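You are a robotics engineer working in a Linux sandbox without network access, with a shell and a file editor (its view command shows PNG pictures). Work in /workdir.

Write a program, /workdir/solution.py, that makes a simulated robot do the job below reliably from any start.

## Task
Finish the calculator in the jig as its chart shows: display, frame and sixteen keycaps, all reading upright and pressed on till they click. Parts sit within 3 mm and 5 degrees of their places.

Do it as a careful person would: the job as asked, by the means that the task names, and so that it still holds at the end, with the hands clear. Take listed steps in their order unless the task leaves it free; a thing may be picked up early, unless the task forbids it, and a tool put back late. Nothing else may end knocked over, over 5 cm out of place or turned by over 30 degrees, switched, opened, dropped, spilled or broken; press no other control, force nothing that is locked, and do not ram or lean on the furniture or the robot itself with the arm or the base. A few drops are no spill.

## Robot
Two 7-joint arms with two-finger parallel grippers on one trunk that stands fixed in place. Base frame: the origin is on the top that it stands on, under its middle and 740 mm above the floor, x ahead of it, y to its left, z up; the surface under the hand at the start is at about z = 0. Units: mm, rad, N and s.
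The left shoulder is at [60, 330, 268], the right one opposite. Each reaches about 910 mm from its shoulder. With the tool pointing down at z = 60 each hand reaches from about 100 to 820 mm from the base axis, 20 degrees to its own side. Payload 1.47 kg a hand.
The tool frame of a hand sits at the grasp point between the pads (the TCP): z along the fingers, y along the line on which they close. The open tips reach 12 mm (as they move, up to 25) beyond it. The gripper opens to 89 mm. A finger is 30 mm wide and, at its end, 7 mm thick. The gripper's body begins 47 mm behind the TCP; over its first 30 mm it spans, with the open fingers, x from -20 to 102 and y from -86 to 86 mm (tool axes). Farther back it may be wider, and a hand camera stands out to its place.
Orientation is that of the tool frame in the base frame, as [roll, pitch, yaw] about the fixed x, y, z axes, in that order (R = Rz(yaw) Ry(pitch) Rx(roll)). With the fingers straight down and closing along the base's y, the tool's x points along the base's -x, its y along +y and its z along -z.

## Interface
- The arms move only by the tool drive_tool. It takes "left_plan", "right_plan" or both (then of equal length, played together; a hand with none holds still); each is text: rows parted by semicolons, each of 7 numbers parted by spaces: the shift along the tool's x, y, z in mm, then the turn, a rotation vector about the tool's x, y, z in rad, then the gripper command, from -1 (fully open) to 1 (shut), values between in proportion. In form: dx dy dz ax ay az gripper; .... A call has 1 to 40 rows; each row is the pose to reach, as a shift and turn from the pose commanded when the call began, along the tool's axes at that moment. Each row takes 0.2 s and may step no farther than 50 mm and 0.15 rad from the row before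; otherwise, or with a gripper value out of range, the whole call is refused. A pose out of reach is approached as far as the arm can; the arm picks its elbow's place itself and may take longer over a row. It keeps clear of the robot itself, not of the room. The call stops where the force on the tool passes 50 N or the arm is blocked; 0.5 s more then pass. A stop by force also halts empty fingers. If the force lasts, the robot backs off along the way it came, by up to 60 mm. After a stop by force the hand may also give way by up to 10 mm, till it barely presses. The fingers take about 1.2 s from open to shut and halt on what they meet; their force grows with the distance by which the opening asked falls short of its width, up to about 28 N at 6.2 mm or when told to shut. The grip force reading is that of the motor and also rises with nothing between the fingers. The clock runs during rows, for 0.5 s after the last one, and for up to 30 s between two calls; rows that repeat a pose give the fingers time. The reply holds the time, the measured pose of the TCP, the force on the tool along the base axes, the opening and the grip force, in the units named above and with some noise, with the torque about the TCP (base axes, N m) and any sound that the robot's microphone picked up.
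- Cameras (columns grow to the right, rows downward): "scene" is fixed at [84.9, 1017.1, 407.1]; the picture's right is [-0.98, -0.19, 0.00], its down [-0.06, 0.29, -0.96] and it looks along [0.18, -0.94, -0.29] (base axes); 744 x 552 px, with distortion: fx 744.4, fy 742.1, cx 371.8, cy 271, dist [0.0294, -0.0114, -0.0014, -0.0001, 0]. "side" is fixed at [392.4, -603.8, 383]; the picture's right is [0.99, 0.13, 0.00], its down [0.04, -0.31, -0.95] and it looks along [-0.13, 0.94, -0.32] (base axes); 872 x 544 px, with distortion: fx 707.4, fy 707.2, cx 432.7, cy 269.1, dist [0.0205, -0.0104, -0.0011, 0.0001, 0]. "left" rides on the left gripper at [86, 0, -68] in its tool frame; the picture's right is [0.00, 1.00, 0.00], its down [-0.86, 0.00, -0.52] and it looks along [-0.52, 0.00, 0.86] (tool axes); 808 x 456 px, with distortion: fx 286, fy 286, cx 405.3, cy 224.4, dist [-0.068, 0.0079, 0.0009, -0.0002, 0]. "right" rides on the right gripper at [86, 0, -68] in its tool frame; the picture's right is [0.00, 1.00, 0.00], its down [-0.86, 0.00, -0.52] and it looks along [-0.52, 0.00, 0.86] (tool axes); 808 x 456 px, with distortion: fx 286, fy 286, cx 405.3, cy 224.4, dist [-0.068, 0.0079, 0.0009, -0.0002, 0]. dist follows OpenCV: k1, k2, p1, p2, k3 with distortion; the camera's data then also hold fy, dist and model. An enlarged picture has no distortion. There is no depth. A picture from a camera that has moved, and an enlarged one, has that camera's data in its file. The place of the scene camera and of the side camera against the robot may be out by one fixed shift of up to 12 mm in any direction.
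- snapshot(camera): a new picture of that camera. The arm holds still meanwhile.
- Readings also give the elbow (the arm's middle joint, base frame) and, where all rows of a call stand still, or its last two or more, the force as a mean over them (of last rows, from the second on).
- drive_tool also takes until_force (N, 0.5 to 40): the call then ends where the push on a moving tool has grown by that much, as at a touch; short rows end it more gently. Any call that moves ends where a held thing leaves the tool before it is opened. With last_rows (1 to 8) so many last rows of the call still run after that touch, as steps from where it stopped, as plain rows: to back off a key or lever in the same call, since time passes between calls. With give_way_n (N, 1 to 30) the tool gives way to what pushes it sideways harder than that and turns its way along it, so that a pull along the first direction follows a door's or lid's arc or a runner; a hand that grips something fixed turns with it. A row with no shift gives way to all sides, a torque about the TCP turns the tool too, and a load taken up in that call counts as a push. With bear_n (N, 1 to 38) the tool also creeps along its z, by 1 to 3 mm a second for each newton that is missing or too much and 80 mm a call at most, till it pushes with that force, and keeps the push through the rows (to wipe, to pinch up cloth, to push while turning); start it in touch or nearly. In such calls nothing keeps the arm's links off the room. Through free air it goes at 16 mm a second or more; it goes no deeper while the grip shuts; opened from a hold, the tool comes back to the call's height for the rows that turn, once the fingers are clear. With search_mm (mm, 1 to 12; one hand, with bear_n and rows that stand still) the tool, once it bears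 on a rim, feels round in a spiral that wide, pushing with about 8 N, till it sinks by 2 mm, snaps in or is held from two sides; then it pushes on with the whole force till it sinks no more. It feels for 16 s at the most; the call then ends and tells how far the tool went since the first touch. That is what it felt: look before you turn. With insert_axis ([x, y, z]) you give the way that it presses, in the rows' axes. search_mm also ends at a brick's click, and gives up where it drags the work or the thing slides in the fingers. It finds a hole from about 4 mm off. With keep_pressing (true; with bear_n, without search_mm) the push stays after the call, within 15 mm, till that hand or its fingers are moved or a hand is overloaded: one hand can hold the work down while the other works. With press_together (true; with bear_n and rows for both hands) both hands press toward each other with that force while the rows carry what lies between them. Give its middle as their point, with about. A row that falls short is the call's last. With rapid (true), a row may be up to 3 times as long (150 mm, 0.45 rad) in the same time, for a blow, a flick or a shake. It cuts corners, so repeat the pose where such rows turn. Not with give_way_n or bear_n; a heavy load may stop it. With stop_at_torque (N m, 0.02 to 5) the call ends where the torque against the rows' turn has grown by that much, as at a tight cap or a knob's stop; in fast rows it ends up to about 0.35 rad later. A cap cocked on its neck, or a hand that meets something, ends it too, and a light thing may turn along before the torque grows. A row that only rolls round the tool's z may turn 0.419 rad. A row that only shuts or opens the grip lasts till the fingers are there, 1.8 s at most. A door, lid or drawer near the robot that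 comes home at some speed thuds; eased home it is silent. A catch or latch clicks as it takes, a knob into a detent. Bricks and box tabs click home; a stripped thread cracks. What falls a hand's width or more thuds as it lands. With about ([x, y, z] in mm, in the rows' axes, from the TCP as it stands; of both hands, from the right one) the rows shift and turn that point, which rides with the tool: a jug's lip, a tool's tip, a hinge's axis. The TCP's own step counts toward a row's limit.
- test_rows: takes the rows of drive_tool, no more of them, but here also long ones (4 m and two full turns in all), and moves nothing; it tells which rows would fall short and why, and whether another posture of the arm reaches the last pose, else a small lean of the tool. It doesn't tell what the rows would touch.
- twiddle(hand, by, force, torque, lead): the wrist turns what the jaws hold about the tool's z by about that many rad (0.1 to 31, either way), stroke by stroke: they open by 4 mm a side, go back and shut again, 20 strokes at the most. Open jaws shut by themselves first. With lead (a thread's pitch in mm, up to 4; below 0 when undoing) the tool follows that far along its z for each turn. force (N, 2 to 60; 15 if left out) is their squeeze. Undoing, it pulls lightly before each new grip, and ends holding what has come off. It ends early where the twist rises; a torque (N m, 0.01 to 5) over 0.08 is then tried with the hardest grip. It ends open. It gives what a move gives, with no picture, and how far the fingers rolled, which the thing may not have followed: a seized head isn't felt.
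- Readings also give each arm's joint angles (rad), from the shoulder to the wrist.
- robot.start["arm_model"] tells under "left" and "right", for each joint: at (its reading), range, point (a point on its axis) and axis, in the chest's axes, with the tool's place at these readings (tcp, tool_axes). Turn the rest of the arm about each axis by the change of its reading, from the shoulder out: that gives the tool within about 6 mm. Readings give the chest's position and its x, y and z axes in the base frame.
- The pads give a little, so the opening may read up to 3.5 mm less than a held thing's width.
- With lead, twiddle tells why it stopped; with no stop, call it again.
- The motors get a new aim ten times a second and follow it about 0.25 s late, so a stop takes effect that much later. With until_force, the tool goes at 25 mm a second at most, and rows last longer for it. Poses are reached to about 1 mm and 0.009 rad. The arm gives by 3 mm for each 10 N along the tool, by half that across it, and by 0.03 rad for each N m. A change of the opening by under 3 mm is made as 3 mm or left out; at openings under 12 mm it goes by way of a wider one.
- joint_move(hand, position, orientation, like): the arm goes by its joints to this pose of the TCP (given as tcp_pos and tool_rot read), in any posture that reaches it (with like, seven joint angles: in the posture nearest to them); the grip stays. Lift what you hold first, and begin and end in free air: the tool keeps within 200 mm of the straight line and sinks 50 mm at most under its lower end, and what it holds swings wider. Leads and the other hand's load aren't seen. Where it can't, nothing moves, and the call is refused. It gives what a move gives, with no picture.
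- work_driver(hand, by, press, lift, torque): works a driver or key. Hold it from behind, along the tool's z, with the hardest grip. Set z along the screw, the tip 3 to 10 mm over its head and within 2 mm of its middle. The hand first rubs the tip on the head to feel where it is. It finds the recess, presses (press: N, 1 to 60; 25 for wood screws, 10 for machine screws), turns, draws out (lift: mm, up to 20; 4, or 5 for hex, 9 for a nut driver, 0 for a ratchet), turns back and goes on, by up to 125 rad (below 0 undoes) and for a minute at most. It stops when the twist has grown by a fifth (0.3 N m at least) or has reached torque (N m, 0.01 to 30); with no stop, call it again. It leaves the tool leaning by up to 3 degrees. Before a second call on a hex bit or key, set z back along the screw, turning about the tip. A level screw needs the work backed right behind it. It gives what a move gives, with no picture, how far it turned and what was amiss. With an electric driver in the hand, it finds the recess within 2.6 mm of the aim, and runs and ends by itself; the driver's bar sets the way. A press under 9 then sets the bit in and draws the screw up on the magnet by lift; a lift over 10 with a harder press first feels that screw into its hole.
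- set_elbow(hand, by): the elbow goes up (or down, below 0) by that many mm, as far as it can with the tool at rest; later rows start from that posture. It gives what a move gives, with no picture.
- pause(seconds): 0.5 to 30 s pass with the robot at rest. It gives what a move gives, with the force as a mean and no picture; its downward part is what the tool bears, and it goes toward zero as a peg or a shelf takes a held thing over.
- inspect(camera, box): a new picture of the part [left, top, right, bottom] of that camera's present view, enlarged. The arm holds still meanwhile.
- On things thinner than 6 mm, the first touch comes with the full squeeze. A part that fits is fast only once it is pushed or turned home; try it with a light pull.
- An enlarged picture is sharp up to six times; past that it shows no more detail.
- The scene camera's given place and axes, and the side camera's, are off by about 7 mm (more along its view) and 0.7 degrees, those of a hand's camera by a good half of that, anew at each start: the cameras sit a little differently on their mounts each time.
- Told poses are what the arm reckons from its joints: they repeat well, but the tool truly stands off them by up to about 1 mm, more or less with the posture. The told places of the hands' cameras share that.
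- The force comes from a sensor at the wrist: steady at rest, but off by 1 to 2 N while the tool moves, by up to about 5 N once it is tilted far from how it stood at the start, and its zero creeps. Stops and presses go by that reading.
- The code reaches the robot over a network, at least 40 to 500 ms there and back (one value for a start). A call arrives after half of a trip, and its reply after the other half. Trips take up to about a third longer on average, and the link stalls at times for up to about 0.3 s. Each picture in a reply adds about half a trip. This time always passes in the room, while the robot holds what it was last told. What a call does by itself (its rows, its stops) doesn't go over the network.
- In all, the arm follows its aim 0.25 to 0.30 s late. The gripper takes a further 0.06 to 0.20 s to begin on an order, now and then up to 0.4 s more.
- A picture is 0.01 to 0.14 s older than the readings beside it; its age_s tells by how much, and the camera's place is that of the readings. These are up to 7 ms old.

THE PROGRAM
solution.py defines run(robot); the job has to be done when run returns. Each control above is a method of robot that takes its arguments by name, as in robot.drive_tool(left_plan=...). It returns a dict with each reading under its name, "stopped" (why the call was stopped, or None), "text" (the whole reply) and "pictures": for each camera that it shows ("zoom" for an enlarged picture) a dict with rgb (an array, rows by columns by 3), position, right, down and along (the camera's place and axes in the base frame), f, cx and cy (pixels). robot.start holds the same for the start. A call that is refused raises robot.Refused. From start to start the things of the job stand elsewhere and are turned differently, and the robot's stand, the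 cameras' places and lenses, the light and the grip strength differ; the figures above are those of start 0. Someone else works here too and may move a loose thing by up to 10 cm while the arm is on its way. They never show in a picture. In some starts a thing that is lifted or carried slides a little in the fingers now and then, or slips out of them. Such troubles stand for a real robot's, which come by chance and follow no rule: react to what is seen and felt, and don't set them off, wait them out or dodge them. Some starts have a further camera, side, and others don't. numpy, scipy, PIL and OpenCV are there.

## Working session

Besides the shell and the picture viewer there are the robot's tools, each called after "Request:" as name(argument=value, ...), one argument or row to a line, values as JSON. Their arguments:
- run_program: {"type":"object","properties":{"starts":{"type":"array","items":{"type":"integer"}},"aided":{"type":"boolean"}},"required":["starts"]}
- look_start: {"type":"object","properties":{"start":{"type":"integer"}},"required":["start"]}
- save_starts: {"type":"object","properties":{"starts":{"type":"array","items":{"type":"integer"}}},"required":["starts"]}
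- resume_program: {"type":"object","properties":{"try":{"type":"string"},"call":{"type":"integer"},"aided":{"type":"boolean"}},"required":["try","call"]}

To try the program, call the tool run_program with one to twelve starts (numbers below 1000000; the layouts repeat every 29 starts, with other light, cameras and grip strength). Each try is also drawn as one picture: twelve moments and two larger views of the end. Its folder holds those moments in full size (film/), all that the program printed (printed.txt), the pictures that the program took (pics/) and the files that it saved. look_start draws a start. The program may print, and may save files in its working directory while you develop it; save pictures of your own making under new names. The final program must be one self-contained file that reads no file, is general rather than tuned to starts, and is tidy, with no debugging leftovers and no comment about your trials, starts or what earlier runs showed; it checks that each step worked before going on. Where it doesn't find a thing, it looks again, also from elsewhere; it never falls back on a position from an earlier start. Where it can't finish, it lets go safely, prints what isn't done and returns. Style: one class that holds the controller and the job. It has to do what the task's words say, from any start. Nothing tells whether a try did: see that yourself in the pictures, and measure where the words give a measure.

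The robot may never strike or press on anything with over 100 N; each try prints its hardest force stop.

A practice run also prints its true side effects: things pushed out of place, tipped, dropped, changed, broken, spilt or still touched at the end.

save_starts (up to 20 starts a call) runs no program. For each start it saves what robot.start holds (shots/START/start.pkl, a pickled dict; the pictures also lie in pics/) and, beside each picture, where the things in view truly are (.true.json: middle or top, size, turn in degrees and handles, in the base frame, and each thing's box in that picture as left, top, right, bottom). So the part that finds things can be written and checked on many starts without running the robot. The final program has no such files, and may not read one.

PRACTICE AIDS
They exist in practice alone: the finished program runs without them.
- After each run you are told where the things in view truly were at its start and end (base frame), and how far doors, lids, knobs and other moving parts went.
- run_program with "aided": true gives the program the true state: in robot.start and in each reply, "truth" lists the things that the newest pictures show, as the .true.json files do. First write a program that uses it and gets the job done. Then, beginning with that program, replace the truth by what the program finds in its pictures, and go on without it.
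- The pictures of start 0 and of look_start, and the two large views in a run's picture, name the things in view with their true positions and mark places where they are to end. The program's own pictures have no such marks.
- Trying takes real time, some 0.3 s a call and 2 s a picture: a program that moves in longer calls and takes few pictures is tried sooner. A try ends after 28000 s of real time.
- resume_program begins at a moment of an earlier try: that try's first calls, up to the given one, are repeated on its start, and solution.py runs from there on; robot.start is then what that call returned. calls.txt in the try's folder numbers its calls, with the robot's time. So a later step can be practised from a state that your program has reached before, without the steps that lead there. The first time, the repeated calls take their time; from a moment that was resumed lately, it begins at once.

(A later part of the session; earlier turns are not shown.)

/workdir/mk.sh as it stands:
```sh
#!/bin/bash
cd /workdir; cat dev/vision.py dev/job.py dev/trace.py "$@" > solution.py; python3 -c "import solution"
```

Request:
run_program(
  starts=[212,213,214,215,216,217,218,219,220,221,222,223],
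)

```text
start 212: the program ran to its end; ended at 557 s after 394 calls; force stops 0; side effects: none; picture: runs/035_start212/film.png
truly, at the start (base frame, mm): display module middle [402.0, 628.0, 6.0], turned -97.0 degrees; display frame middle [493.0, 300.0, 7.0], turned -98.0 degrees; seven keycap middle [273.0, 648.0, 7.0], turned 61.0 degrees; eight keycap middle [202.0, 503.0, 7.0], turned 158.0 degrees; nine keycap middle [249.0, 283.0, 7.0], turned -107.0 degrees; divide keycap middle [248.0, 350.0, 7.0], turned -46.0 degrees; four keycap middle [379.0, 347.0, 7.0], turned -70.0 degrees; five keycap middle [224.0, 674.0, 7.0], turned -151.0 degrees; six keycap middle [500.0, 561.0, 7.0], turned 160.0 degrees; times keycap middle [144.0, 439.0, 7.0], turned 9.0 degrees; one keycap middle [433.0, 350.0, 7.0], turned -102.0 degrees; two keycap middle [139.0, 491.0, 7.0], turned -154.0 degrees; three keycap middle [138.0, 608.0, 7.0], turned -102.0 degrees; minus keycap middle [271.0, 593.0, 7.0], turned -106.0 degrees; clear keycap middle [182.0, 657.0, 7.0], turned -45.0 degrees; zero keycap middle [147.0, 700.0, 7.0], turned 52.0 degrees
truly, at the end (base frame, mm): display module middle [408.0, 470.0, 27.0], turned -90.0 degrees; display frame middle [408.0, 470.0, 28.0], turned 90.0 degrees; seven keycap middle [352.0, 512.0, 32.0], turned -90.0 degrees; eight keycap middle [352.0, 484.0, 32.0], turned -90.0 degrees; nine keycap middle [352.0, 456.0, 32.0], turned -90.0 degrees; divide keycap middle [352.0, 428.0, 32.0], turned -90.0 degrees; four keycap middle [323.0, 512.0, 32.0], turned -90.0 degrees; five keycap middle [323.0, 484.0, 32.0], turned -90.0 degrees; six keycap middle [323.0, 456.0, 32.0], turned -90.0 degrees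; times keycap middle [323.0, 428.0, 32.0], turned -90.0 degrees; one keycap middle [294.0, 512.0, 32.0], turned -90.0 degrees; two keycap middle [294.0, 484.0, 32.0], turned -90.0 degrees; three keycap middle [294.0, 456.0, 32.0], turned -90.0 degrees; minus keycap middle [294.0, 428.0, 32.0], turned -90.0 degrees; clear keycap middle [265.0, 512.0, 32.0], turned -90.0 degrees; zero keycap middle [265.0, 484.0, 32.0], turned -90.0 degrees
Slipped from the fingers: 5
The calculator is finished.

start 213: the program ran to its end; ended at 602 s after 401 calls; force stops 0; side effects: none; picture: runs/035_start213/film.png
truly, at the start (base frame, mm): display module middle [492.0, 228.0, 6.0], turned -105.0 degrees; display frame middle [456.0, 7.0, 7.0], turned -100.0 degrees; seven keycap middle [369.0, 381.0, 7.0], turned -10.0 degrees; eight keycap middle [338.0, 64.0, 7.0], turned -163.0 degrees; nine keycap middle [202.0, 140.0, 7.0], turned 175.0 degrees; divide keycap middle [322.0, -47.0, 7.0], turned 104.0 degrees; four keycap middle [365.0, -52.0, 7.0], turned 86.0 degrees; five keycap middle [188.0, 361.0, 7.0], turned 144.0 degrees; six keycap middle [65.0, 172.0, 7.0], turned 93.0 degrees; times keycap middle [547.0, -77.0, 7.0], turned 15.0 degrees; one keycap middle [279.0, -80.0, 7.0], turned 46.0 degrees; two keycap middle [240.0, 13.0, 7.0], turned 153.0 degrees; three keycap middle [150.0, 103.0, 7.0], turned 109.0 degrees; minus keycap middle [323.0, 306.0, 7.0], turned 123.0 degrees; clear keycap middle [245.0, -28.0, 7.0], turned -160.0 degrees; zero keycap middle [195.0, 294.0, 7.0], turned -4.0 degrees
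truly, at the end (base frame, mm): display module middle [408.0, 170.0, 27.0], turned -90.0 degrees; display frame middle [408.0, 170.0, 28.0], turned 90.0 degrees; seven keycap middle [352.0, 212.0, 32.0], turned -90.0 degrees; eight keycap middle [352.0, 184.0, 32.0], turned -89.0 degrees; nine keycap middle [352.0, 156.0, 32.0], turned -90.0 degrees; divide keycap middle [352.0, 128.0, 32.0], turned -90.0 degrees; four keycap middle [323.0, 212.0, 32.0], turned -90.0 degrees; five keycap middle [323.0, 184.0, 32.0], turned -90.0 degrees; six keycap middle [323.0, 156.0, 32.0], turned -90.0 degrees; times keycap middle [323.0, 128.0, 32.0], turned -90.0 degrees; one keycap middle [294.0, 212.0, 32.0], turned -90.0 degrees; two keycap middle [294.0, 184.0, 32.0], turned -90.0 degrees; three keycap middle [294.0, 156.0, 32.0], turned -90.0 degrees; minus keycap middle [294.0, 128.0, 32.0], turned -90.0 degrees; clear keycap middle [265.0, 213.0, 32.0], turned -90.0 degrees; zero keycap middle [265.0, 184.0, 32.0], turned -90.0 degrees
The calculator is finished.

start 214: the program ran to its end; ended at 722 s after 471 calls; force stops 0; side effects: none; picture: runs/035_start214/film.png
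truly, at the start (base frame, mm): display module middle [417.0, 298.0, 6.0], turned 172.0 degrees; display frame middle [452.0, -49.0, 7.0], turned -101.0 degrees; seven keycap middle [269.0, 388.0, 7.0], turned -19.0 degrees; eight keycap middle [458.0, 40.0, 7.0], turned 5.0 degrees; nine keycap middle [159.0, 252.0, 7.0], turned -79.0 degrees; divide keycap middle [285.0, 30.0, 7.0], turned -86.0 degrees; four keycap middle [110.0, 215.0, 7.0], turned 46.0 degrees; five keycap middle [267.0, 309.0, 7.0], turned -152.0 degrees; six keycap middle [492.0, 102.0, 7.0], turned -130.0 degrees; times keycap middle [100.0, 54.0, 7.0], turned -59.0 degrees; one keycap middle [333.0, -19.0, 7.0], turned -11.0 degrees; two keycap middle [371.0, 369.0, 7.0], turned 149.0 degrees; three keycap middle [137.0, 129.0, 7.0], turned 159.0 degrees; minus keycap middle [198.0, 385.0, 7.0], turned 20.0 degrees; clear keycap middle [202.0, 181.0, 7.0], turned 9.0 degrees; zero keycap middle [197.0, 320.0, 7.0], turned -50.0 degrees
truly, at the end (base frame, mm): display module middle [408.0, 170.0, 27.0], turned -90.0 degrees; display frame middle [408.0, 170.0, 28.0], turned 90.0 degrees; seven keycap middle [352.0, 212.0, 32.0], turned -90.0 degrees; eight keycap middle [352.0, 184.0, 32.0], turned -90.0 degrees; nine keycap middle [352.0, 156.0, 32.0], turned -90.0 degrees; divide keycap middle [352.0, 128.0, 32.0], turned -90.0 degrees; four keycap middle [323.0, 212.0, 32.0], turned -90.0 degrees; five keycap middle [323.0, 184.0, 32.0], turned -90.0 degrees; six keycap middle [323.0, 156.0, 32.0], turned -90.0 degrees; times keycap middle [323.0, 128.0, 32.0], turned -90.0 degrees; one keycap middle [294.0, 212.0, 32.0], turned -90.0 degrees; two keycap middle [294.0, 184.0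, 32.0], turned -90.0 degrees; three keycap middle [294.0, 156.0, 32.0], turned -90.0 degrees; minus keycap middle [294.0, 128.0, 32.0], turned -90.0 degrees; clear keycap middle [265.0, 212.0, 32.0], turned -90.0 degrees; zero keycap middle [265.0, 184.0, 32.0], turned -90.0 degrees
Slipped from the fingers: 9
Slipped from the fingers: x
The calculator is finished.

start 215: the program ran to its end; ended at 547 s after 394 calls; force stops 0; side effects: none; picture: runs/035_start215/film.png
truly, at the start (base frame, mm): display module middle [402.0, 323.0, 6.0], turned 84.0 degrees; display frame middle [404.0, -77.0, 7.0], turned -14.0 degrees; seven keycap middle [315.0, -8.0, 7.0], turned 178.0 degrees; eight keycap middle [372.0, 241.0, 7.0], turned 3.0 degrees; nine keycap middle [380.0, 0.0, 7.0], turned 50.0 degrees; divide keycap middle [143.0, -58.0, 7.0], turned 176.0 degrees; four keycap middle [180.0, -78.0, 7.0], turned 165.0 degrees; five keycap middle [324.0, 257.0, 7.0], turned -84.0 degrees; six keycap middle [57.0, 178.0, 7.0], turned 137.0 degrees; times keycap middle [258.0, -72.0, 7.0], turned 77.0 degrees; one keycap middle [232.0, 249.0, 7.0], turned 21.0 degrees; two keycap middle [443.0, 131.0, 7.0], turned -168.0 degrees; three keycap middle [231.0, 323.0, 7.0], turned -144.0 degrees; minus keycap middle [168.0, 272.0, 7.0], turned -93.0 degrees; clear keycap middle [211.0, -24.0, 7.0], turned -138.0 degrees; zero keycap middle [443.0, 204.0, 7.0], turned 118.0 degrees
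truly, at the end (base frame, mm): display module middle [358.0, 120.0, 27.0], turned -90.0 degrees; display frame middle [358.0, 120.0, 28.0], turned -90.0 degrees; seven keycap middle [302.0, 162.0, 32.0], turned -90.0 degrees; eight keycap middle [302.0, 134.0, 32.0], turned -90.0 degrees; nine keycap middle [302.0, 106.0, 32.0], turned -90.0 degrees; divide keycap middle [302.0, 78.0, 32.0], turned -90.0 degrees; four keycap middle [273.0, 162.0, 32.0], turned -89.0 degrees; five keycap middle [273.0, 134.0, 32.0], turned -90.0 degrees; six keycap middle [273.0, 106.0, 32.0], turned -90.0 degrees; times keycap middle [273.0, 78.0, 32.0], turned -90.0 degrees; one keycap middle [244.0, 162.0, 32.0], turned -90.0 degrees; two keycap middle [244.0, 134.0, 32.0], turned -90.0 degrees; three keycap middle [244.0, 106.0, 32.0], turned -90.0 degrees; minus keycap middle [244.0, 78.0, 32.0], turned -90.0 degrees; clear keycap middle [215.0, 162.0, 32.0], turned -90.0 degrees; zero keycap middle [215.0, 134.0, 32.0], turned -90.0 degrees
The calculator is finished.

start 216: the program ran to its end; ended at 642 s after 400 calls; force stops 0; side effects: none; picture: runs/035_start216/film.png
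truly, at the start (base frame, mm): display module middle [429.0, 369.0, 6.0], turned 18.0 degrees; display frame middle [449.0, -89.0, 7.0], turned -111.0 degrees; seven keycap middle [349.0, 349.0, 7.0], turned 11.0 degrees; eight keycap middle [170.0, 182.0, 7.0], turned -72.0 degrees; nine keycap middle [303.0, 253.0, 7.0], turned -4.0 degrees; divide keycap middle [112.0, 93.0, 7.0], turned -61.0 degrees; four keycap middle [339.0, -72.0, 7.0], turned 8.0 degrees; five keycap middle [553.0, 360.0, 7.0], turned -76.0 degrees; six keycap middle [496.0, 11.0, 7.0], turned 119.0 degrees; times keycap middle [137.0, -82.0, 7.0], turned 172.0 degrees; one keycap middle [297.0, 7.0, 7.0], turned 68.0 degrees; two keycap middle [133.0, 245.0, 7.0], turned -117.0 degrees; three keycap middle [348.0, 269.0, 7.0], turned -58.0 degrees; minus keycap middle [494.0, 109.0, 7.0], turned -2.0 degrees; clear keycap middle [281.0, -107.0, 7.0], turned -75.0 degrees; zero keycap middle [442.0, 274.0, 7.0], turned -13.0 degrees
truly, at the end (base frame, mm): display module middle [408.0, 120.0, 27.0], turned -90.0 degrees; display frame middle [408.0, 120.0, 28.0], turned 90.0 degrees; seven keycap middle [352.0, 162.0, 32.0], turned -91.0 degrees; eight keycap middle [352.0, 134.0, 32.0], turned -90.0 degrees; nine keycap middle [352.0, 106.0, 32.0], turned -90.0 degrees; divide keycap middle [352.0, 78.0, 32.0], turned -90.0 degrees; four keycap middle [323.0, 162.0, 32.0], turned -90.0 degrees; five keycap middle [323.0, 134.0, 32.0], turned -90.0 degrees; six keycap middle [323.0, 106.0, 32.0], turned -90.0 degrees; times keycap middle [323.0, 78.0, 32.0], turned -90.0 degrees; one keycap middle [294.0, 162.0, 32.0], turned -90.0 degrees; two keycap middle [294.0, 134.0, 32.0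], turned -89.0 degrees; three keycap middle [294.0, 106.0, 32.0], turned -90.0 degrees; minus keycap middle [294.0, 78.0, 32.0], turned -89.0 degrees; clear keycap middle [265.0, 162.0, 32.0], turned -90.0 degrees; zero keycap middle [265.0, 134.0, 32.0], turned -90.0 degrees
The calculator is finished.

start 217: the program ran to its end; ended at 763 s after 441 calls; force stops 0; side effects: none; picture: runs/035_start217/film.png
truly, at the start (base frame, mm): display module middle [219.0, 347.0, 6.0], turned -112.0 degrees; display frame middle [388.0, -64.0, 7.0], turned -115.0 degrees; seven keycap middle [294.0, 294.0, 7.0], turned 22.0 degrees; eight keycap middle [286.0, 248.0, 7.0], turned -140.0 degrees; nine keycap middle [87.0, 61.0, 7.0], turned 125.0 degrees; divide keycap middle [163.0, -86.0, 7.0], turned -65.0 degrees; four keycap middle [122.0, 134.0, 7.0], turned -143.0 degrees; five keycap middle [157.0, 288.0, 7.0], turned -75.0 degrees; six keycap middle [475.0, 374.0, 7.0], turned 71.0 degrees; times keycap middle [120.0, -28.0, 7.0], turned -53.0 degrees; one keycap middle [131.0, 86.0, 7.0], turned 41.0 degrees; two keycap middle [342.0, 263.0, 7.0], turned 177.0 degrees; three keycap middle [205.0, 251.0, 7.0], turned -105.0 degrees; minus keycap middle [423.0, 248.0, 7.0], turned -102.0 degrees; clear keycap middle [236.0, -72.0, 7.0], turned 18.0 degrees; zero keycap middle [439.0, 52.0, 7.0], turned -86.0 degrees
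truly, at the end (base frame, mm): display module middle [358.0, 120.0, 27.0], turned -90.0 degrees; display frame middle [358.0, 120.0, 28.0], turned 90.0 degrees; seven keycap middle [302.0, 162.0, 32.0], turned -90.0 degrees; eight keycap middle [302.0, 134.0, 32.0], turned -89.0 degrees; nine keycap middle [302.0, 106.0, 32.0], turned -90.0 degrees; divide keycap middle [302.0, 78.0, 32.0], turned -89.0 degrees; four keycap middle [273.0, 162.0, 32.0], turned -90.0 degrees; five keycap middle [273.0, 134.0, 32.0], turned -90.0 degrees; six keycap middle [273.0, 106.0, 32.0], turned -90.0 degrees; times keycap middle [273.0, 78.0, 32.0], turned -89.0 degrees; one keycap middle [244.0, 162.0, 32.0], turned -90.0 degrees; two keycap middle [244.0, 134.0, 32.0], turned -89.0 degrees; three keycap middle [244.0, 106.0, 32.0], turned -90.0 degrees; minus keycap middle [244.0, 78.0, 32.0], turned -90.0 degrees; clear keycap middle [215.0, 162.0, 32.0], turned -90.0 degrees; zero keycap middle [215.0, 134.0, 32.0], turned -90.0 degrees
The calculator is finished.

start 218: the program ran to its end; ended at 744 s after 414 calls; force stops 0; side effects: none; picture: runs/035_start218/film.png
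truly, at the start (base frame, mm): display module middle [478.0, 462.0, 6.0], turned -79.0 degrees; display frame middle [330.0, 41.0, 7.0], turned -150.0 degrees; seven keycap middle [109.0, 419.0, 7.0], turned 100.0 degrees; eight keycap middle [455.0, 151.0, 7.0], turned -92.0 degrees; nine keycap middle [183.0, 230.0, 7.0], turned 81.0 degrees; divide keycap middle [371.0, 397.0, 7.0], turned 63.0 degrees; four keycap middle [173.0, 286.0, 7.0], turned -95.0 degrees; five keycap middle [223.0, 393.0, 7.0], turned 124.0 degrees; six keycap middle [419.0, 462.0, 7.0], turned 111.0 degrees; times keycap middle [422.0, 112.0, 7.0], turned 108.0 degrees; one keycap middle [183.0, 177.0, 7.0], turned -103.0 degrees; two keycap middle [189.0, 440.0, 7.0], turned 27.0 degrees; three keycap middle [371.0, 449.0, 7.0], turned 144.0 degrees; minus keycap middle [487.0, 295.0, 7.0], turned -85.0 degrees; clear keycap middle [169.0, 40.0, 7.0], turned -167.0 degrees; zero keycap middle [489.0, 236.0, 7.0], turned 179.0 degrees
truly, at the end (base frame, mm): display module middle [408.0, 270.0, 27.0], turned -90.0 degrees; display frame middle [408.0, 270.0, 28.0], turned 90.0 degrees; seven keycap middle [352.0, 312.0, 32.0], turned -90.0 degrees; eight keycap middle [352.0, 284.0, 32.0], turned -90.0 degrees; nine keycap middle [352.0, 256.0, 32.0], turned -90.0 degrees; divide keycap middle [352.0, 228.0, 32.0], turned -90.0 degrees; four keycap middle [323.0, 312.0, 32.0], turned -91.0 degrees; five keycap middle [323.0, 284.0, 32.0], turned -91.0 degrees; six keycap middle [323.0, 256.0, 32.0], turned -90.0 degrees; times keycap middle [323.0, 228.0, 32.0], turned -90.0 degrees; one keycap middle [294.0, 312.0, 32.0], turned -90.0 degrees; two keycap middle [294.0, 284.0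, 32.0], turned -90.0 degrees; three keycap middle [294.0, 256.0, 32.0], turned -90.0 degrees; minus keycap middle [294.0, 228.0, 32.0], turned -91.0 degrees; clear keycap middle [265.0, 312.0, 32.0], turned -91.0 degrees; zero keycap middle [265.0, 284.0, 32.0], turned -91.0 degrees
The calculator is finished.

start 219: the program ran to its end; ended at 736 s after 588 calls; force stops 0; side effects: none; picture: runs/035_start219/film.png
truly, at the start (base frame, mm): display module middle [349.0, 473.0, 6.0], turned 10.0 degrees; display frame middle [374.0, 6.0, 7.0], turned -106.0 degrees; seven keycap middle [271.0, 358.0, 7.0], turned -90.0 degrees; eight keycap middle [444.0, 281.0, 7.0], turned -97.0 degrees; nine keycap middle [446.0, 122.0, 7.0], turned 140.0 degrees; divide keycap middle [305.0, 421.0, 7.0], turned 114.0 degrees; four keycap middle [184.0, 96.0, 7.0], turned 114.0 degrees; five keycap middle [168.0, 442.0, 7.0], turned -140.0 degrees; six keycap middle [123.0, 114.0, 7.0], turned -63.0 degrees; times keycap middle [242.0, 107.0, 7.0], turned 83.0 degrees; one keycap middle [109.0, 414.0, 7.0], turned -115.0 degrees; two keycap middle [331.0, 340.0, 7.0], turned -109.0 degrees; three keycap middle [390.0, 412.0, 7.0], turned -93.0 degrees; minus keycap middle [88.0, 259.0, 7.0], turned 10.0 degrees; clear keycap middle [67.0, 217.0, 7.0], turned -143.0 degrees; zero keycap middle [164.0, 322.0, 7.0], turned 32.0 degrees
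truly, at the end (base frame, mm): display module middle [358.0, 221.0, 27.0], turned -90.0 degrees; display frame middle [358.0, 221.0, 28.0], turned 90.0 degrees; seven keycap middle [302.0, 263.0, 32.0], turned -90.0 degrees; eight keycap middle [302.0, 235.0, 32.0], turned -90.0 degrees; nine keycap middle [302.0, 207.0, 32.0], turned -90.0 degrees; divide keycap middle [302.0, 179.0, 32.0], turned -89.0 degrees; four keycap middle [273.0, 263.0, 32.0], turned -90.0 degrees; five keycap middle [273.0, 235.0, 32.0], turned -90.0 degrees; six keycap middle [273.0, 207.0, 32.0], turned -90.0 degrees; times keycap middle [273.0, 179.0, 32.0], turned -90.0 degrees; one keycap middle [244.0, 263.0, 32.0], turned -90.0 degrees; two keycap middle [244.0, 235.0, 32.0], turned -90.0 degrees; three keycap middle [244.0, 207.0, 32.0], turned -90.0 degrees; minus keycap middle [88.0, 259.0, 7.0], turned 10.0 degrees; clear keycap middle [215.0, 263.0, 32.0], turned -91.0 degrees; zero keycap middle [215.0, 235.0, 32.0], turned -90.0 degrees
Slipped from the fingers: C
Not fitted: -

start 220: the program ran to its end; ended at 696 s after 433 calls; force stops 0; side effects: none; picture: runs/035_start220/film.png
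truly, at the start (base frame, mm): display module middle [448.0, 398.0, 6.0], turned -128.0 degrees; display frame middle [426.0, 9.0, 7.0], turned -107.0 degrees; seven keycap middle [178.0, 202.0, 7.0], turned 105.0 degrees; eight keycap middle [90.0, 132.0, 7.0], turned -111.0 degrees; nine keycap middle [261.0, 291.0, 7.0], turned -76.0 degrees; divide keycap middle [174.0, 62.0, 7.0], turned 39.0 degrees; four keycap middle [309.0, 277.0, 7.0], turned 73.0 degrees; five keycap middle [180.0, 260.0, 7.0], turned -97.0 degrees; six keycap middle [494.0, 46.0, 7.0], turned -11.0 degrees; times keycap middle [481.0, 243.0, 7.0], turned 90.0 degrees; one keycap middle [235.0, -58.0, 7.0], turned 134.0 degrees; two keycap middle [105.0, 183.0, 7.0], turned 179.0 degrees; three keycap middle [187.0, 385.0, 7.0], turned 176.0 degrees; minus keycap middle [317.0, 50.0, 7.0], turned 178.0 degrees; clear keycap middle [172.0, 325.0, 7.0], turned -15.0 degrees; zero keycap middle [324.0, 315.0, 7.0], turned -174.0 degrees
truly, at the end (base frame, mm): display module middle [408.0, 170.0, 27.0], turned -90.0 degrees; display frame middle [408.0, 170.0, 28.0], turned 90.0 degrees; seven keycap middle [352.0, 212.0, 32.0], turned -91.0 degrees; eight keycap middle [352.0, 184.0, 32.0], turned -90.0 degrees; nine keycap middle [352.0, 156.0, 32.0], turned -90.0 degrees; divide keycap middle [352.0, 128.0, 32.0], turned -90.0 degrees; four keycap middle [323.0, 212.0, 32.0], turned -90.0 degrees; five keycap middle [323.0, 184.0, 32.0], turned -90.0 degrees; six keycap middle [323.0, 156.0, 32.0], turned -90.0 degrees; times keycap middle [323.0, 128.0, 32.0], turned -90.0 degrees; one keycap middle [294.0, 212.0, 32.0], turned -90.0 degrees; two keycap middle [294.0, 184.0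, 32.0], turned -90.0 degrees; three keycap middle [294.0, 156.0, 32.0], turned -90.0 degrees; minus keycap middle [294.0, 128.0, 32.0], turned -90.0 degrees; clear keycap middle [265.0, 212.0, 32.0], turned -90.0 degrees; zero keycap middle [265.0, 184.0, 32.0], turned -90.0 degrees
The calculator is finished.

start 221: the program ran to its end; ended at 855 s after 475 calls; force stops 0; side effects: none; picture: runs/035_start221/film.png
truly, at the start (base frame, mm): display module middle [460.0, 435.0, 6.0], turned -86.0 degrees; display frame middle [357.0, 129.0, 7.0], turned 47.0 degrees; seven keycap middle [342.0, 443.0, 7.0], turned -18.0 degrees; eight keycap middle [506.0, 428.0, 7.0], turned -71.0 degrees; nine keycap middle [332.0, 393.0, 7.0], turned -176.0 degrees; divide keycap middle [214.0, 125.0, 7.0], turned 58.0 degrees; four keycap middle [178.0, 184.0, 7.0], turned 94.0 degrees; five keycap middle [190.0, 372.0, 7.0], turned -77.0 degrees; six keycap middle [389.0, 399.0, 7.0], turned 23.0 degrees; times keycap middle [205.0, 234.0, 7.0], turned 25.0 degrees; one keycap middle [108.0, 124.0, 7.0], turned 175.0 degrees; two keycap middle [247.0, 413.0, 7.0], turned -159.0 degrees; three keycap middle [298.0, 440.0, 7.0], turned 59.0 degrees; minus keycap middle [576.0, 429.0, 7.0], turned 27.0 degrees; clear keycap middle [300.0, 32.0, 7.0], turned 112.0 degrees; zero keycap middle [122.0, 419.0, 7.0], turned 110.0 degrees
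truly, at the end (base frame, mm): display module middle [408.0, 270.0, 27.0], turned -90.0 degrees; display frame middle [408.0, 270.0, 28.0], turned -90.0 degrees; seven keycap middle [353.0, 312.0, 32.0], turned -90.0 degrees; eight keycap middle [352.0, 284.0, 32.0], turned -90.0 degrees; nine keycap middle [352.0, 256.0, 32.0], turned -90.0 degrees; divide keycap middle [352.0, 228.0, 32.0], turned -90.0 degrees; four keycap middle [324.0, 312.0, 32.0], turned -90.0 degrees; five keycap middle [323.0, 284.0, 32.0], turned -90.0 degrees; six keycap middle [323.0, 256.0, 32.0], turned -90.0 degrees; times keycap middle [323.0, 228.0, 32.0], turned -90.0 degrees; one keycap middle [295.0, 312.0, 32.0], turned -90.0 degrees; two keycap middle [294.0, 284.0, 32.0], turned -90.0 degrees; three keycap middle [294.0, 256.0, 32.0], turned -91.0 degrees; minus keycap middle [294.0, 228.0, 32.0], turned -91.0 degrees; clear keycap middle [266.0, 312.0, 32.0], turned -90.0 degrees; zero keycap middle [265.0, 284.0, 32.0], turned -90.0 degrees
Slipped from the fingers: display
The calculator is finished.

start 222: the program ran to its end; ended at 688 s after 400 calls; force stops 0; side effects: none; picture: runs/035_start222/film.png
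truly, at the start (base frame, mm): display module middle [137.0, 169.0, 6.0], turned -52.0 degrees; display frame middle [297.0, -65.0, 7.0], turned 174.0 degrees; seven keycap middle [285.0, 367.0, 7.0], turned -5.0 degrees; eight keycap middle [107.0, 12.0, 7.0], turned 39.0 degrees; nine keycap middle [247.0, 313.0, 7.0], turned -153.0 degrees; divide keycap middle [433.0, 318.0, 7.0], turned 53.0 degrees; four keycap middle [196.0, 29.0, 7.0], turned -94.0 degrees; five keycap middle [364.0, 290.0, 7.0], turned -86.0 degrees; six keycap middle [406.0, 397.0, 7.0], turned -160.0 degrees; times keycap middle [485.0, 26.0, 7.0], turned -125.0 degrees; one keycap middle [335.0, 40.0, 7.0], turned 45.0 degrees; two keycap middle [156.0, 320.0, 7.0], turned 25.0 degrees; three keycap middle [215.0, 388.0, 7.0], turned -69.0 degrees; minus keycap middle [484.0, 135.0, 7.0], turned -140.0 degrees; clear keycap middle [66.0, -63.0, 7.0], turned -157.0 degrees; zero keycap middle [451.0, 386.0, 7.0], turned -157.0 degrees
truly, at the end (base frame, mm): display module middle [408.0, 170.0, 27.0], turned -90.0 degrees; display frame middle [408.0, 170.0, 28.0], turned 90.0 degrees; seven keycap middle [352.0, 212.0, 32.0], turned -90.0 degrees; eight keycap middle [352.0, 184.0, 32.0], turned -89.0 degrees; nine keycap middle [352.0, 156.0, 32.0], turned -90.0 degrees; divide keycap middle [352.0, 128.0, 32.0], turned -90.0 degrees; four keycap middle [323.0, 212.0, 32.0], turned -90.0 degrees; five keycap middle [323.0, 184.0, 32.0], turned -90.0 degrees; six keycap middle [323.0, 156.0, 32.0], turned -90.0 degrees; times keycap middle [323.0, 128.0, 32.0], turned -90.0 degrees; one keycap middle [294.0, 212.0, 32.0], turned -90.0 degrees; two keycap middle [294.0, 184.0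, 32.0], turned -90.0 degrees; three keycap middle [294.0, 156.0, 32.0], turned -90.0 degrees; minus keycap middle [294.0, 128.0, 32.0], turned -90.0 degrees; clear keycap middle [265.0, 212.0, 32.0], turned -90.0 degrees; zero keycap middle [265.0, 184.0, 32.0], turned -90.0 degrees
The calculator is finished.

start 223: the program ran to its end; ended at 805 s after 601 calls; force stops 0; side effects: none; picture: runs/035_start223/film.png
truly, at the start (base frame, mm): display module middle [392.0, 278.0, 6.0], turned 112.0 degrees; display frame middle [384.0, -42.0, 7.0], turned -88.0 degrees; seven keycap middle [182.0, 242.0, 7.0], turned 103.0 degrees; eight keycap middle [131.0, 119.0, 7.0], turned 160.0 degrees; nine keycap middle [294.0, -59.0, 7.0], turned -44.0 degrees; divide keycap middle [82.0, 4.0, 7.0], turned -141.0 degrees; four keycap middle [154.0, -18.0, 7.0], turned 58.0 degrees; five keycap middle [66.0, 62.0, 7.0], turned 125.0 degrees; six keycap middle [130.0, 199.0, 7.0], turned 150.0 degrees; times keycap middle [236.0, -36.0, 7.0], turned 27.0 degrees; one keycap middle [332.0, 270.0, 7.0], turned 97.0 degrees; two keycap middle [251.0, 276.0, 7.0], turned -163.0 degrees; three keycap middle [330.0, -10.0, 7.0], turned -165.0 degrees; minus keycap middle [185.0, 335.0, 7.0], turned -163.0 degrees; clear keycap middle [224.0, -109.0, 7.0], turned -129.0 degrees; zero keycap middle [433.0, 121.0, 7.0], turned 122.0 degrees
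truly, at the end (base frame, mm): display module middle [358.0, 120.0, 27.0], turned -90.0 degrees; display frame middle [358.0, 120.0, 28.0], turned -90.0 degrees; seven keycap middle [302.0, 162.0, 32.0], turned -90.0 degrees; eight keycap middle [302.0, 134.0, 32.0], turned -90.0 degrees; nine keycap middle [302.0, 106.0, 32.0], turned -89.0 degrees; divide keycap middle [302.0, 78.0, 32.0], turned -90.0 degrees; four keycap middle [273.0, 162.0, 32.0], turned -90.0 degrees; five keycap middle [273.0, 134.0, 32.0], turned -90.0 degrees; six keycap middle [273.0, 106.0, 32.0], turned -90.0 degrees; times keycap middle [273.0, 78.0, 32.0], turned -90.0 degrees; one keycap middle [244.0, 162.0, 32.0], turned -90.0 degrees; two keycap middle [244.0, 134.0, 32.0], turned -90.0 degrees; three keycap middle [244.0, 106.0, 32.0], turned -90.0 degrees; minus keycap middle [244.0, 78.0, 32.0], turned -90.0 degrees; clear keycap middle [215.0, 162.0, 32.0], turned -90.0 degrees; zero keycap middle [215.0, 134.0, 32.0], turned -90.0 degrees
Slipped from the fingers: display
The calculator is finished.
```

```bash
cd /workdir; ls -d runs/*_start16 runs/*_start45 runs/*_start74 runs/*_start103 2>/dev/null; for d in runs/*_start103 runs/*_start16; do echo $d; [ -f $d/log.txt ] && (tail -1 $d/log.txt; grep -E " - |G\(- " $d/log.txt | cut -c1-200 | head -20); done; python3 - <<'E'
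import itertools
L=[l.split() for l in open('/workdir/runs/035_start219/calls.txt')]
print(' '.join('%s@%s:%s×%d'%(g[0][0],g[0][1],k[:4],len(g)) for k,g in ((k,list(g)) for k,g in itertools.groupby(L,key=lambda l:l[3])) if len(g)>8 or k not in('drive_tool','inspect','test_rows')))
E
```

```text
runs/018_start16
runs/027_start103
runs/027_start103
The calculator is finished.
  400  568 plan_direct - -> None 
  400  599 plan_rescue - -> G(- w19.0 [-2.16  0.   21.05] r-0.48/0.0) 
  427  609 pick G(- w19.0 [-2.16  0.   21.05] r-0.48/0.0) False -> True 
  438  619 plan_direct - -> G(- w19.0 [ 0.   0.  17.5] r0.00/0.0) 
  447      grip True G(- w19.0 [-0.52  0.13 17.69] r0.00/-0.1) 0.891 true [ 0.4 -0.2 23.5] err [-0.9  0.3  0.7] tilt 0
  450  631 pick G(- w19.0 [-0.52  0.13 17.69] r0.00/-0.1) True -> True 
  459  641 look_at_held -> True G(- w19.0 [-0.17  0.11 17.41] r-0.01/-0.1) 0.932 true [ 0.2 -0.1 23.7] err [-0.3  0.2  0.2] tilt 0
  465  647 install - -> True 
runs/018_start16
Not fitted: []
  418  370 plan_direct - 0 -> None 
  418  385 plan_rescue - 0 -> G(- w19.0 [-1.21  0.   23.41] r-0.61/0.0) 
  443  393 pick G(- w19.0 [-1.21  0.   23.41] r-0.61/0.0) False -> True 
  457  402 plan_direct - 0 -> G(- w19.0 [ 0.   0.  17.5] r0.00/0.0) 
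  468      grip True G(- w19.0 [-0.52 -0.16 18.06] r0.00/-0.2) 0.933 true [ 0.2 -0.4 24. ] err [-0.7  0.3  0.6] tilt 0
  469  410 pick G(- w19.0 [-0.52 -0.16 18.06] r0.00/-0.2) True -> True 
  478  416 look_at_held -> True G(- w19.0 [-0.01 -0.17 17.55] r-0.00/-0.2) 0.962 true [-0.4  0.6 24.1] err [ 0.4 -0.8 -0. ] tilt 0
  484  420 install - -> True 
   check 1.6 - 0.98 [0.22 0.38 0.  ]
6@12.3:snap×1 23@39.7:snap×1 25@44.5:snap×1 31@53.5:snap×1 37@65.3:snap×1 295@384.6:set_×1 300@396.8:set_×1 329@455.3:set_×1 330@459.7:test×9 364@499.2:set_×1 366@500.9:set_×1 368@502.6:set_×1 370@510.6:set_×1 371@517.0:test×19 411@561.3:set_×1 412@561.8:test×28 458@592.0:set_×1 486@638.5:set_×1 488@640.4:set_×1 490@642.0:set_×1 498@652.3:set_×1 499@652.6:test×18 532@671.9:set_×1 533@672.1:test×10 562@702.5:set_×1 581@725.2:set_×1
```

```bash
cd /workdir; cp solution.py dev/final_v6.py; ./mk.sh
```

```text
(no output)
```

Request:
run_program(
  starts=[219,45,74],
  aided=true,
)

```text
start 219: the program ran to its end; ended at 720 s after 460 calls; force stops 0; side effects: none; picture: runs/036_start219/film.png
truly, at the start (base frame, mm): display module middle [349.0, 473.0, 6.0], turned 10.0 degrees; display frame middle [374.0, 6.0, 7.0], turned -106.0 degrees; seven keycap middle [271.0, 358.0, 7.0], turned -90.0 degrees; eight keycap middle [444.0, 281.0, 7.0], turned -97.0 degrees; nine keycap middle [446.0, 122.0, 7.0], turned 140.0 degrees; divide keycap middle [305.0, 421.0, 7.0], turned 114.0 degrees; four keycap middle [184.0, 96.0, 7.0], turned 114.0 degrees; five keycap middle [168.0, 442.0, 7.0], turned -140.0 degrees; six keycap middle [123.0, 114.0, 7.0], turned -63.0 degrees; times keycap middle [242.0, 107.0, 7.0], turned 83.0 degrees; one keycap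 middle [109.0, 414.0, 7.0], turned -115.0 degrees; two keycap middle [331.0, 340.0, 7.0], turned -109.0 degrees; three keycap middle [390.0, 412.0, 7.0], turned -93.0 degrees; minus keycap middle [88.0, 259.0, 7.0], turned 10.0 degrees; clear keycap middle [67.0, 217.0, 7.0], turned -143.0 degrees; zero keycap middle [164.0, 322.0, 7.0], turned 32.0 degrees
truly, at the end (base frame, mm): display module middle [358.0, 220.0, 27.0], turned -90.0 degrees; display frame middle [358.0, 220.0, 28.0], turned 90.0 degrees; seven keycap middle [302.0, 262.0, 32.0], turned -90.0 degrees; eight keycap middle [302.0, 234.0, 32.0], turned -90.0 degrees; nine keycap middle [302.0, 206.0, 32.0], turned -90.0 degrees; divide keycap middle [302.0, 178.0, 32.0], turned -90.0 degrees; four keycap middle [273.0, 262.0, 32.0], turned -90.0 degrees; five keycap middle [273.0, 234.0, 32.0], turned -90.0 degrees; six keycap middle [273.0, 206.0, 32.0], turned -90.0 degrees; times keycap middle [273.0, 178.0, 32.0], turned -90.0 degrees; one keycap middle [244.0, 262.0, 32.0], turned -90.0 degrees; two keycap middle [244.0, 234.0, 32.0], turned -90.0 degrees; three keycap middle [244.0, 206.0, 32.0], turned -90.0 degrees; minus keycap middle [244.0, 178.0, 32.0], turned -90.0 degrees; clear keycap middle [215.0, 262.0, 32.0], turned -91.0 degrees; zero keycap middle [215.0, 234.0, 32.0], turned -90.0 degrees

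start 45: the program ran to its end; ended at 677 s after 461 calls; force stops 0; side effects: none; picture: runs/036_start45/film.png
truly, at the start (base frame, mm): display module middle [349.0, 473.0, 6.0], turned 10.0 degrees; display frame middle [374.0, 6.0, 7.0], turned -106.0 degrees; seven keycap middle [270.0, 358.0, 7.0], turned -90.0 degrees; eight keycap middle [444.0, 281.0, 7.0], turned -97.0 degrees; nine keycap middle [446.0, 122.0, 7.0], turned 140.0 degrees; divide keycap middle [305.0, 421.0, 7.0], turned 114.0 degrees; four keycap middle [184.0, 96.0, 7.0], turned 114.0 degrees; five keycap middle [168.0, 442.0, 7.0], turned -140.0 degrees; six keycap middle [123.0, 114.0, 7.0], turned -63.0 degrees; times keycap middle [242.0, 107.0, 7.0], turned 83.0 degrees; one keycap middle [108.0, 414.0, 7.0], turned -115.0 degrees; two keycap middle [331.0, 341.0, 7.0], turned -109.0 degrees; three keycap middle [389.0, 413.0, 7.0], turned -93.0 degrees; minus keycap middle [88.0, 259.0, 7.0], turned 10.0 degrees; clear keycap middle [67.0, 217.0, 7.0], turned -143.0 degrees; zero keycap middle [164.0, 322.0, 7.0], turned 32.0 degrees
truly, at the end (base frame, mm): display module middle [358.0, 220.0, 27.0], turned -90.0 degrees; display frame middle [358.0, 220.0, 28.0], turned 90.0 degrees; seven keycap middle [302.0, 262.0, 32.0], turned -90.0 degrees; eight keycap middle [302.0, 234.0, 32.0], turned -90.0 degrees; nine keycap middle [302.0, 206.0, 32.0], turned -90.0 degrees; divide keycap middle [302.0, 178.0, 32.0], turned -90.0 degrees; four keycap middle [273.0, 262.0, 32.0], turned -91.0 degrees; five keycap middle [273.0, 234.0, 32.0], turned -90.0 degrees; six keycap middle [273.0, 206.0, 32.0], turned -91.0 degrees; times keycap middle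 [273.0, 178.0, 32.0], turned -90.0 degrees; one keycap middle [244.0, 262.0, 32.0], turned -90.0 degrees; two keycap middle [244.0, 234.0, 32.0], turned -90.0 degrees; three keycap middle [244.0, 206.0, 32.0], turned -90.0 degrees; minus keycap middle [244.0, 178.0, 32.0], turned -90.0 degrees; clear keycap middle [215.0, 263.0, 32.0], turned -91.0 degrees; zero keycap middle [215.0, 235.0, 32.0], turned -90.0 degrees

start 74: the program ran to its end; ended at 735 s after 495 calls; force stops 0; side effects: none; picture: runs/036_start74/film.png
truly, at the start (base frame, mm): display module middle [349.0, 473.0, 6.0], turned 10.0 degrees; display frame middle [374.0, 6.0, 7.0], turned -106.0 degrees; seven keycap middle [270.0, 358.0, 7.0], turned -90.0 degrees; eight keycap middle [444.0, 281.0, 7.0], turned -97.0 degrees; nine keycap middle [446.0, 122.0, 7.0], turned 140.0 degrees; divide keycap middle [305.0, 421.0, 7.0], turned 114.0 degrees; four keycap middle [184.0, 96.0, 7.0], turned 114.0 degrees; five keycap middle [168.0, 442.0, 7.0], turned -140.0 degrees; six keycap middle [123.0, 114.0, 7.0], turned -63.0 degrees; times keycap middle [242.0, 107.0, 7.0], turned 83.0 degrees; one keycap middle [108.0, 414.0, 7.0], turned -115.0 degrees; two keycap middle [331.0, 341.0, 7.0], turned -109.0 degrees; three keycap middle [389.0, 413.0, 7.0], turned -93.0 degrees; minus keycap middle [88.0, 259.0, 7.0], turned 10.0 degrees; clear keycap middle [67.0, 217.0, 7.0], turned -143.0 degrees; zero keycap middle [164.0, 322.0, 7.0], turned 32.0 degrees
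truly, at the end (base frame, mm): display module middle [358.0, 220.0, 27.0], turned -90.0 degrees; display frame middle [358.0, 220.0, 28.0], turned 90.0 degrees; seven keycap middle [302.0, 262.0, 32.0], turned -90.0 degrees; eight keycap middle [302.0, 234.0, 32.0], turned -89.0 degrees; nine keycap middle [302.0, 206.0, 32.0], turned -90.0 degrees; divide keycap middle [302.0, 178.0, 32.0], turned -90.0 degrees; four keycap middle [273.0, 262.0, 32.0], turned -90.0 degrees; five keycap middle [273.0, 234.0, 32.0], turned -91.0 degrees; six keycap middle [273.0, 206.0, 32.0], turned -91.0 degrees; times keycap middle [273.0, 178.0, 32.0], turned -90.0 degrees; one keycap middle [244.0, 262.0, 32.0], turned -90.0 degrees; two keycap middle [244.0, 234.0, 32.0], turned -90.0 degrees; three keycap middle [244.0, 206.0, 32.0], turned -90.0 degrees; minus keycap middle [244.0, 178.0, 32.0], turned -90.0 degrees; clear keycap middle [215.0, 262.0, 32.0], turned -90.0 degrees; zero keycap middle [215.0, 234.0, 32.0], turned -90.0 degrees
```

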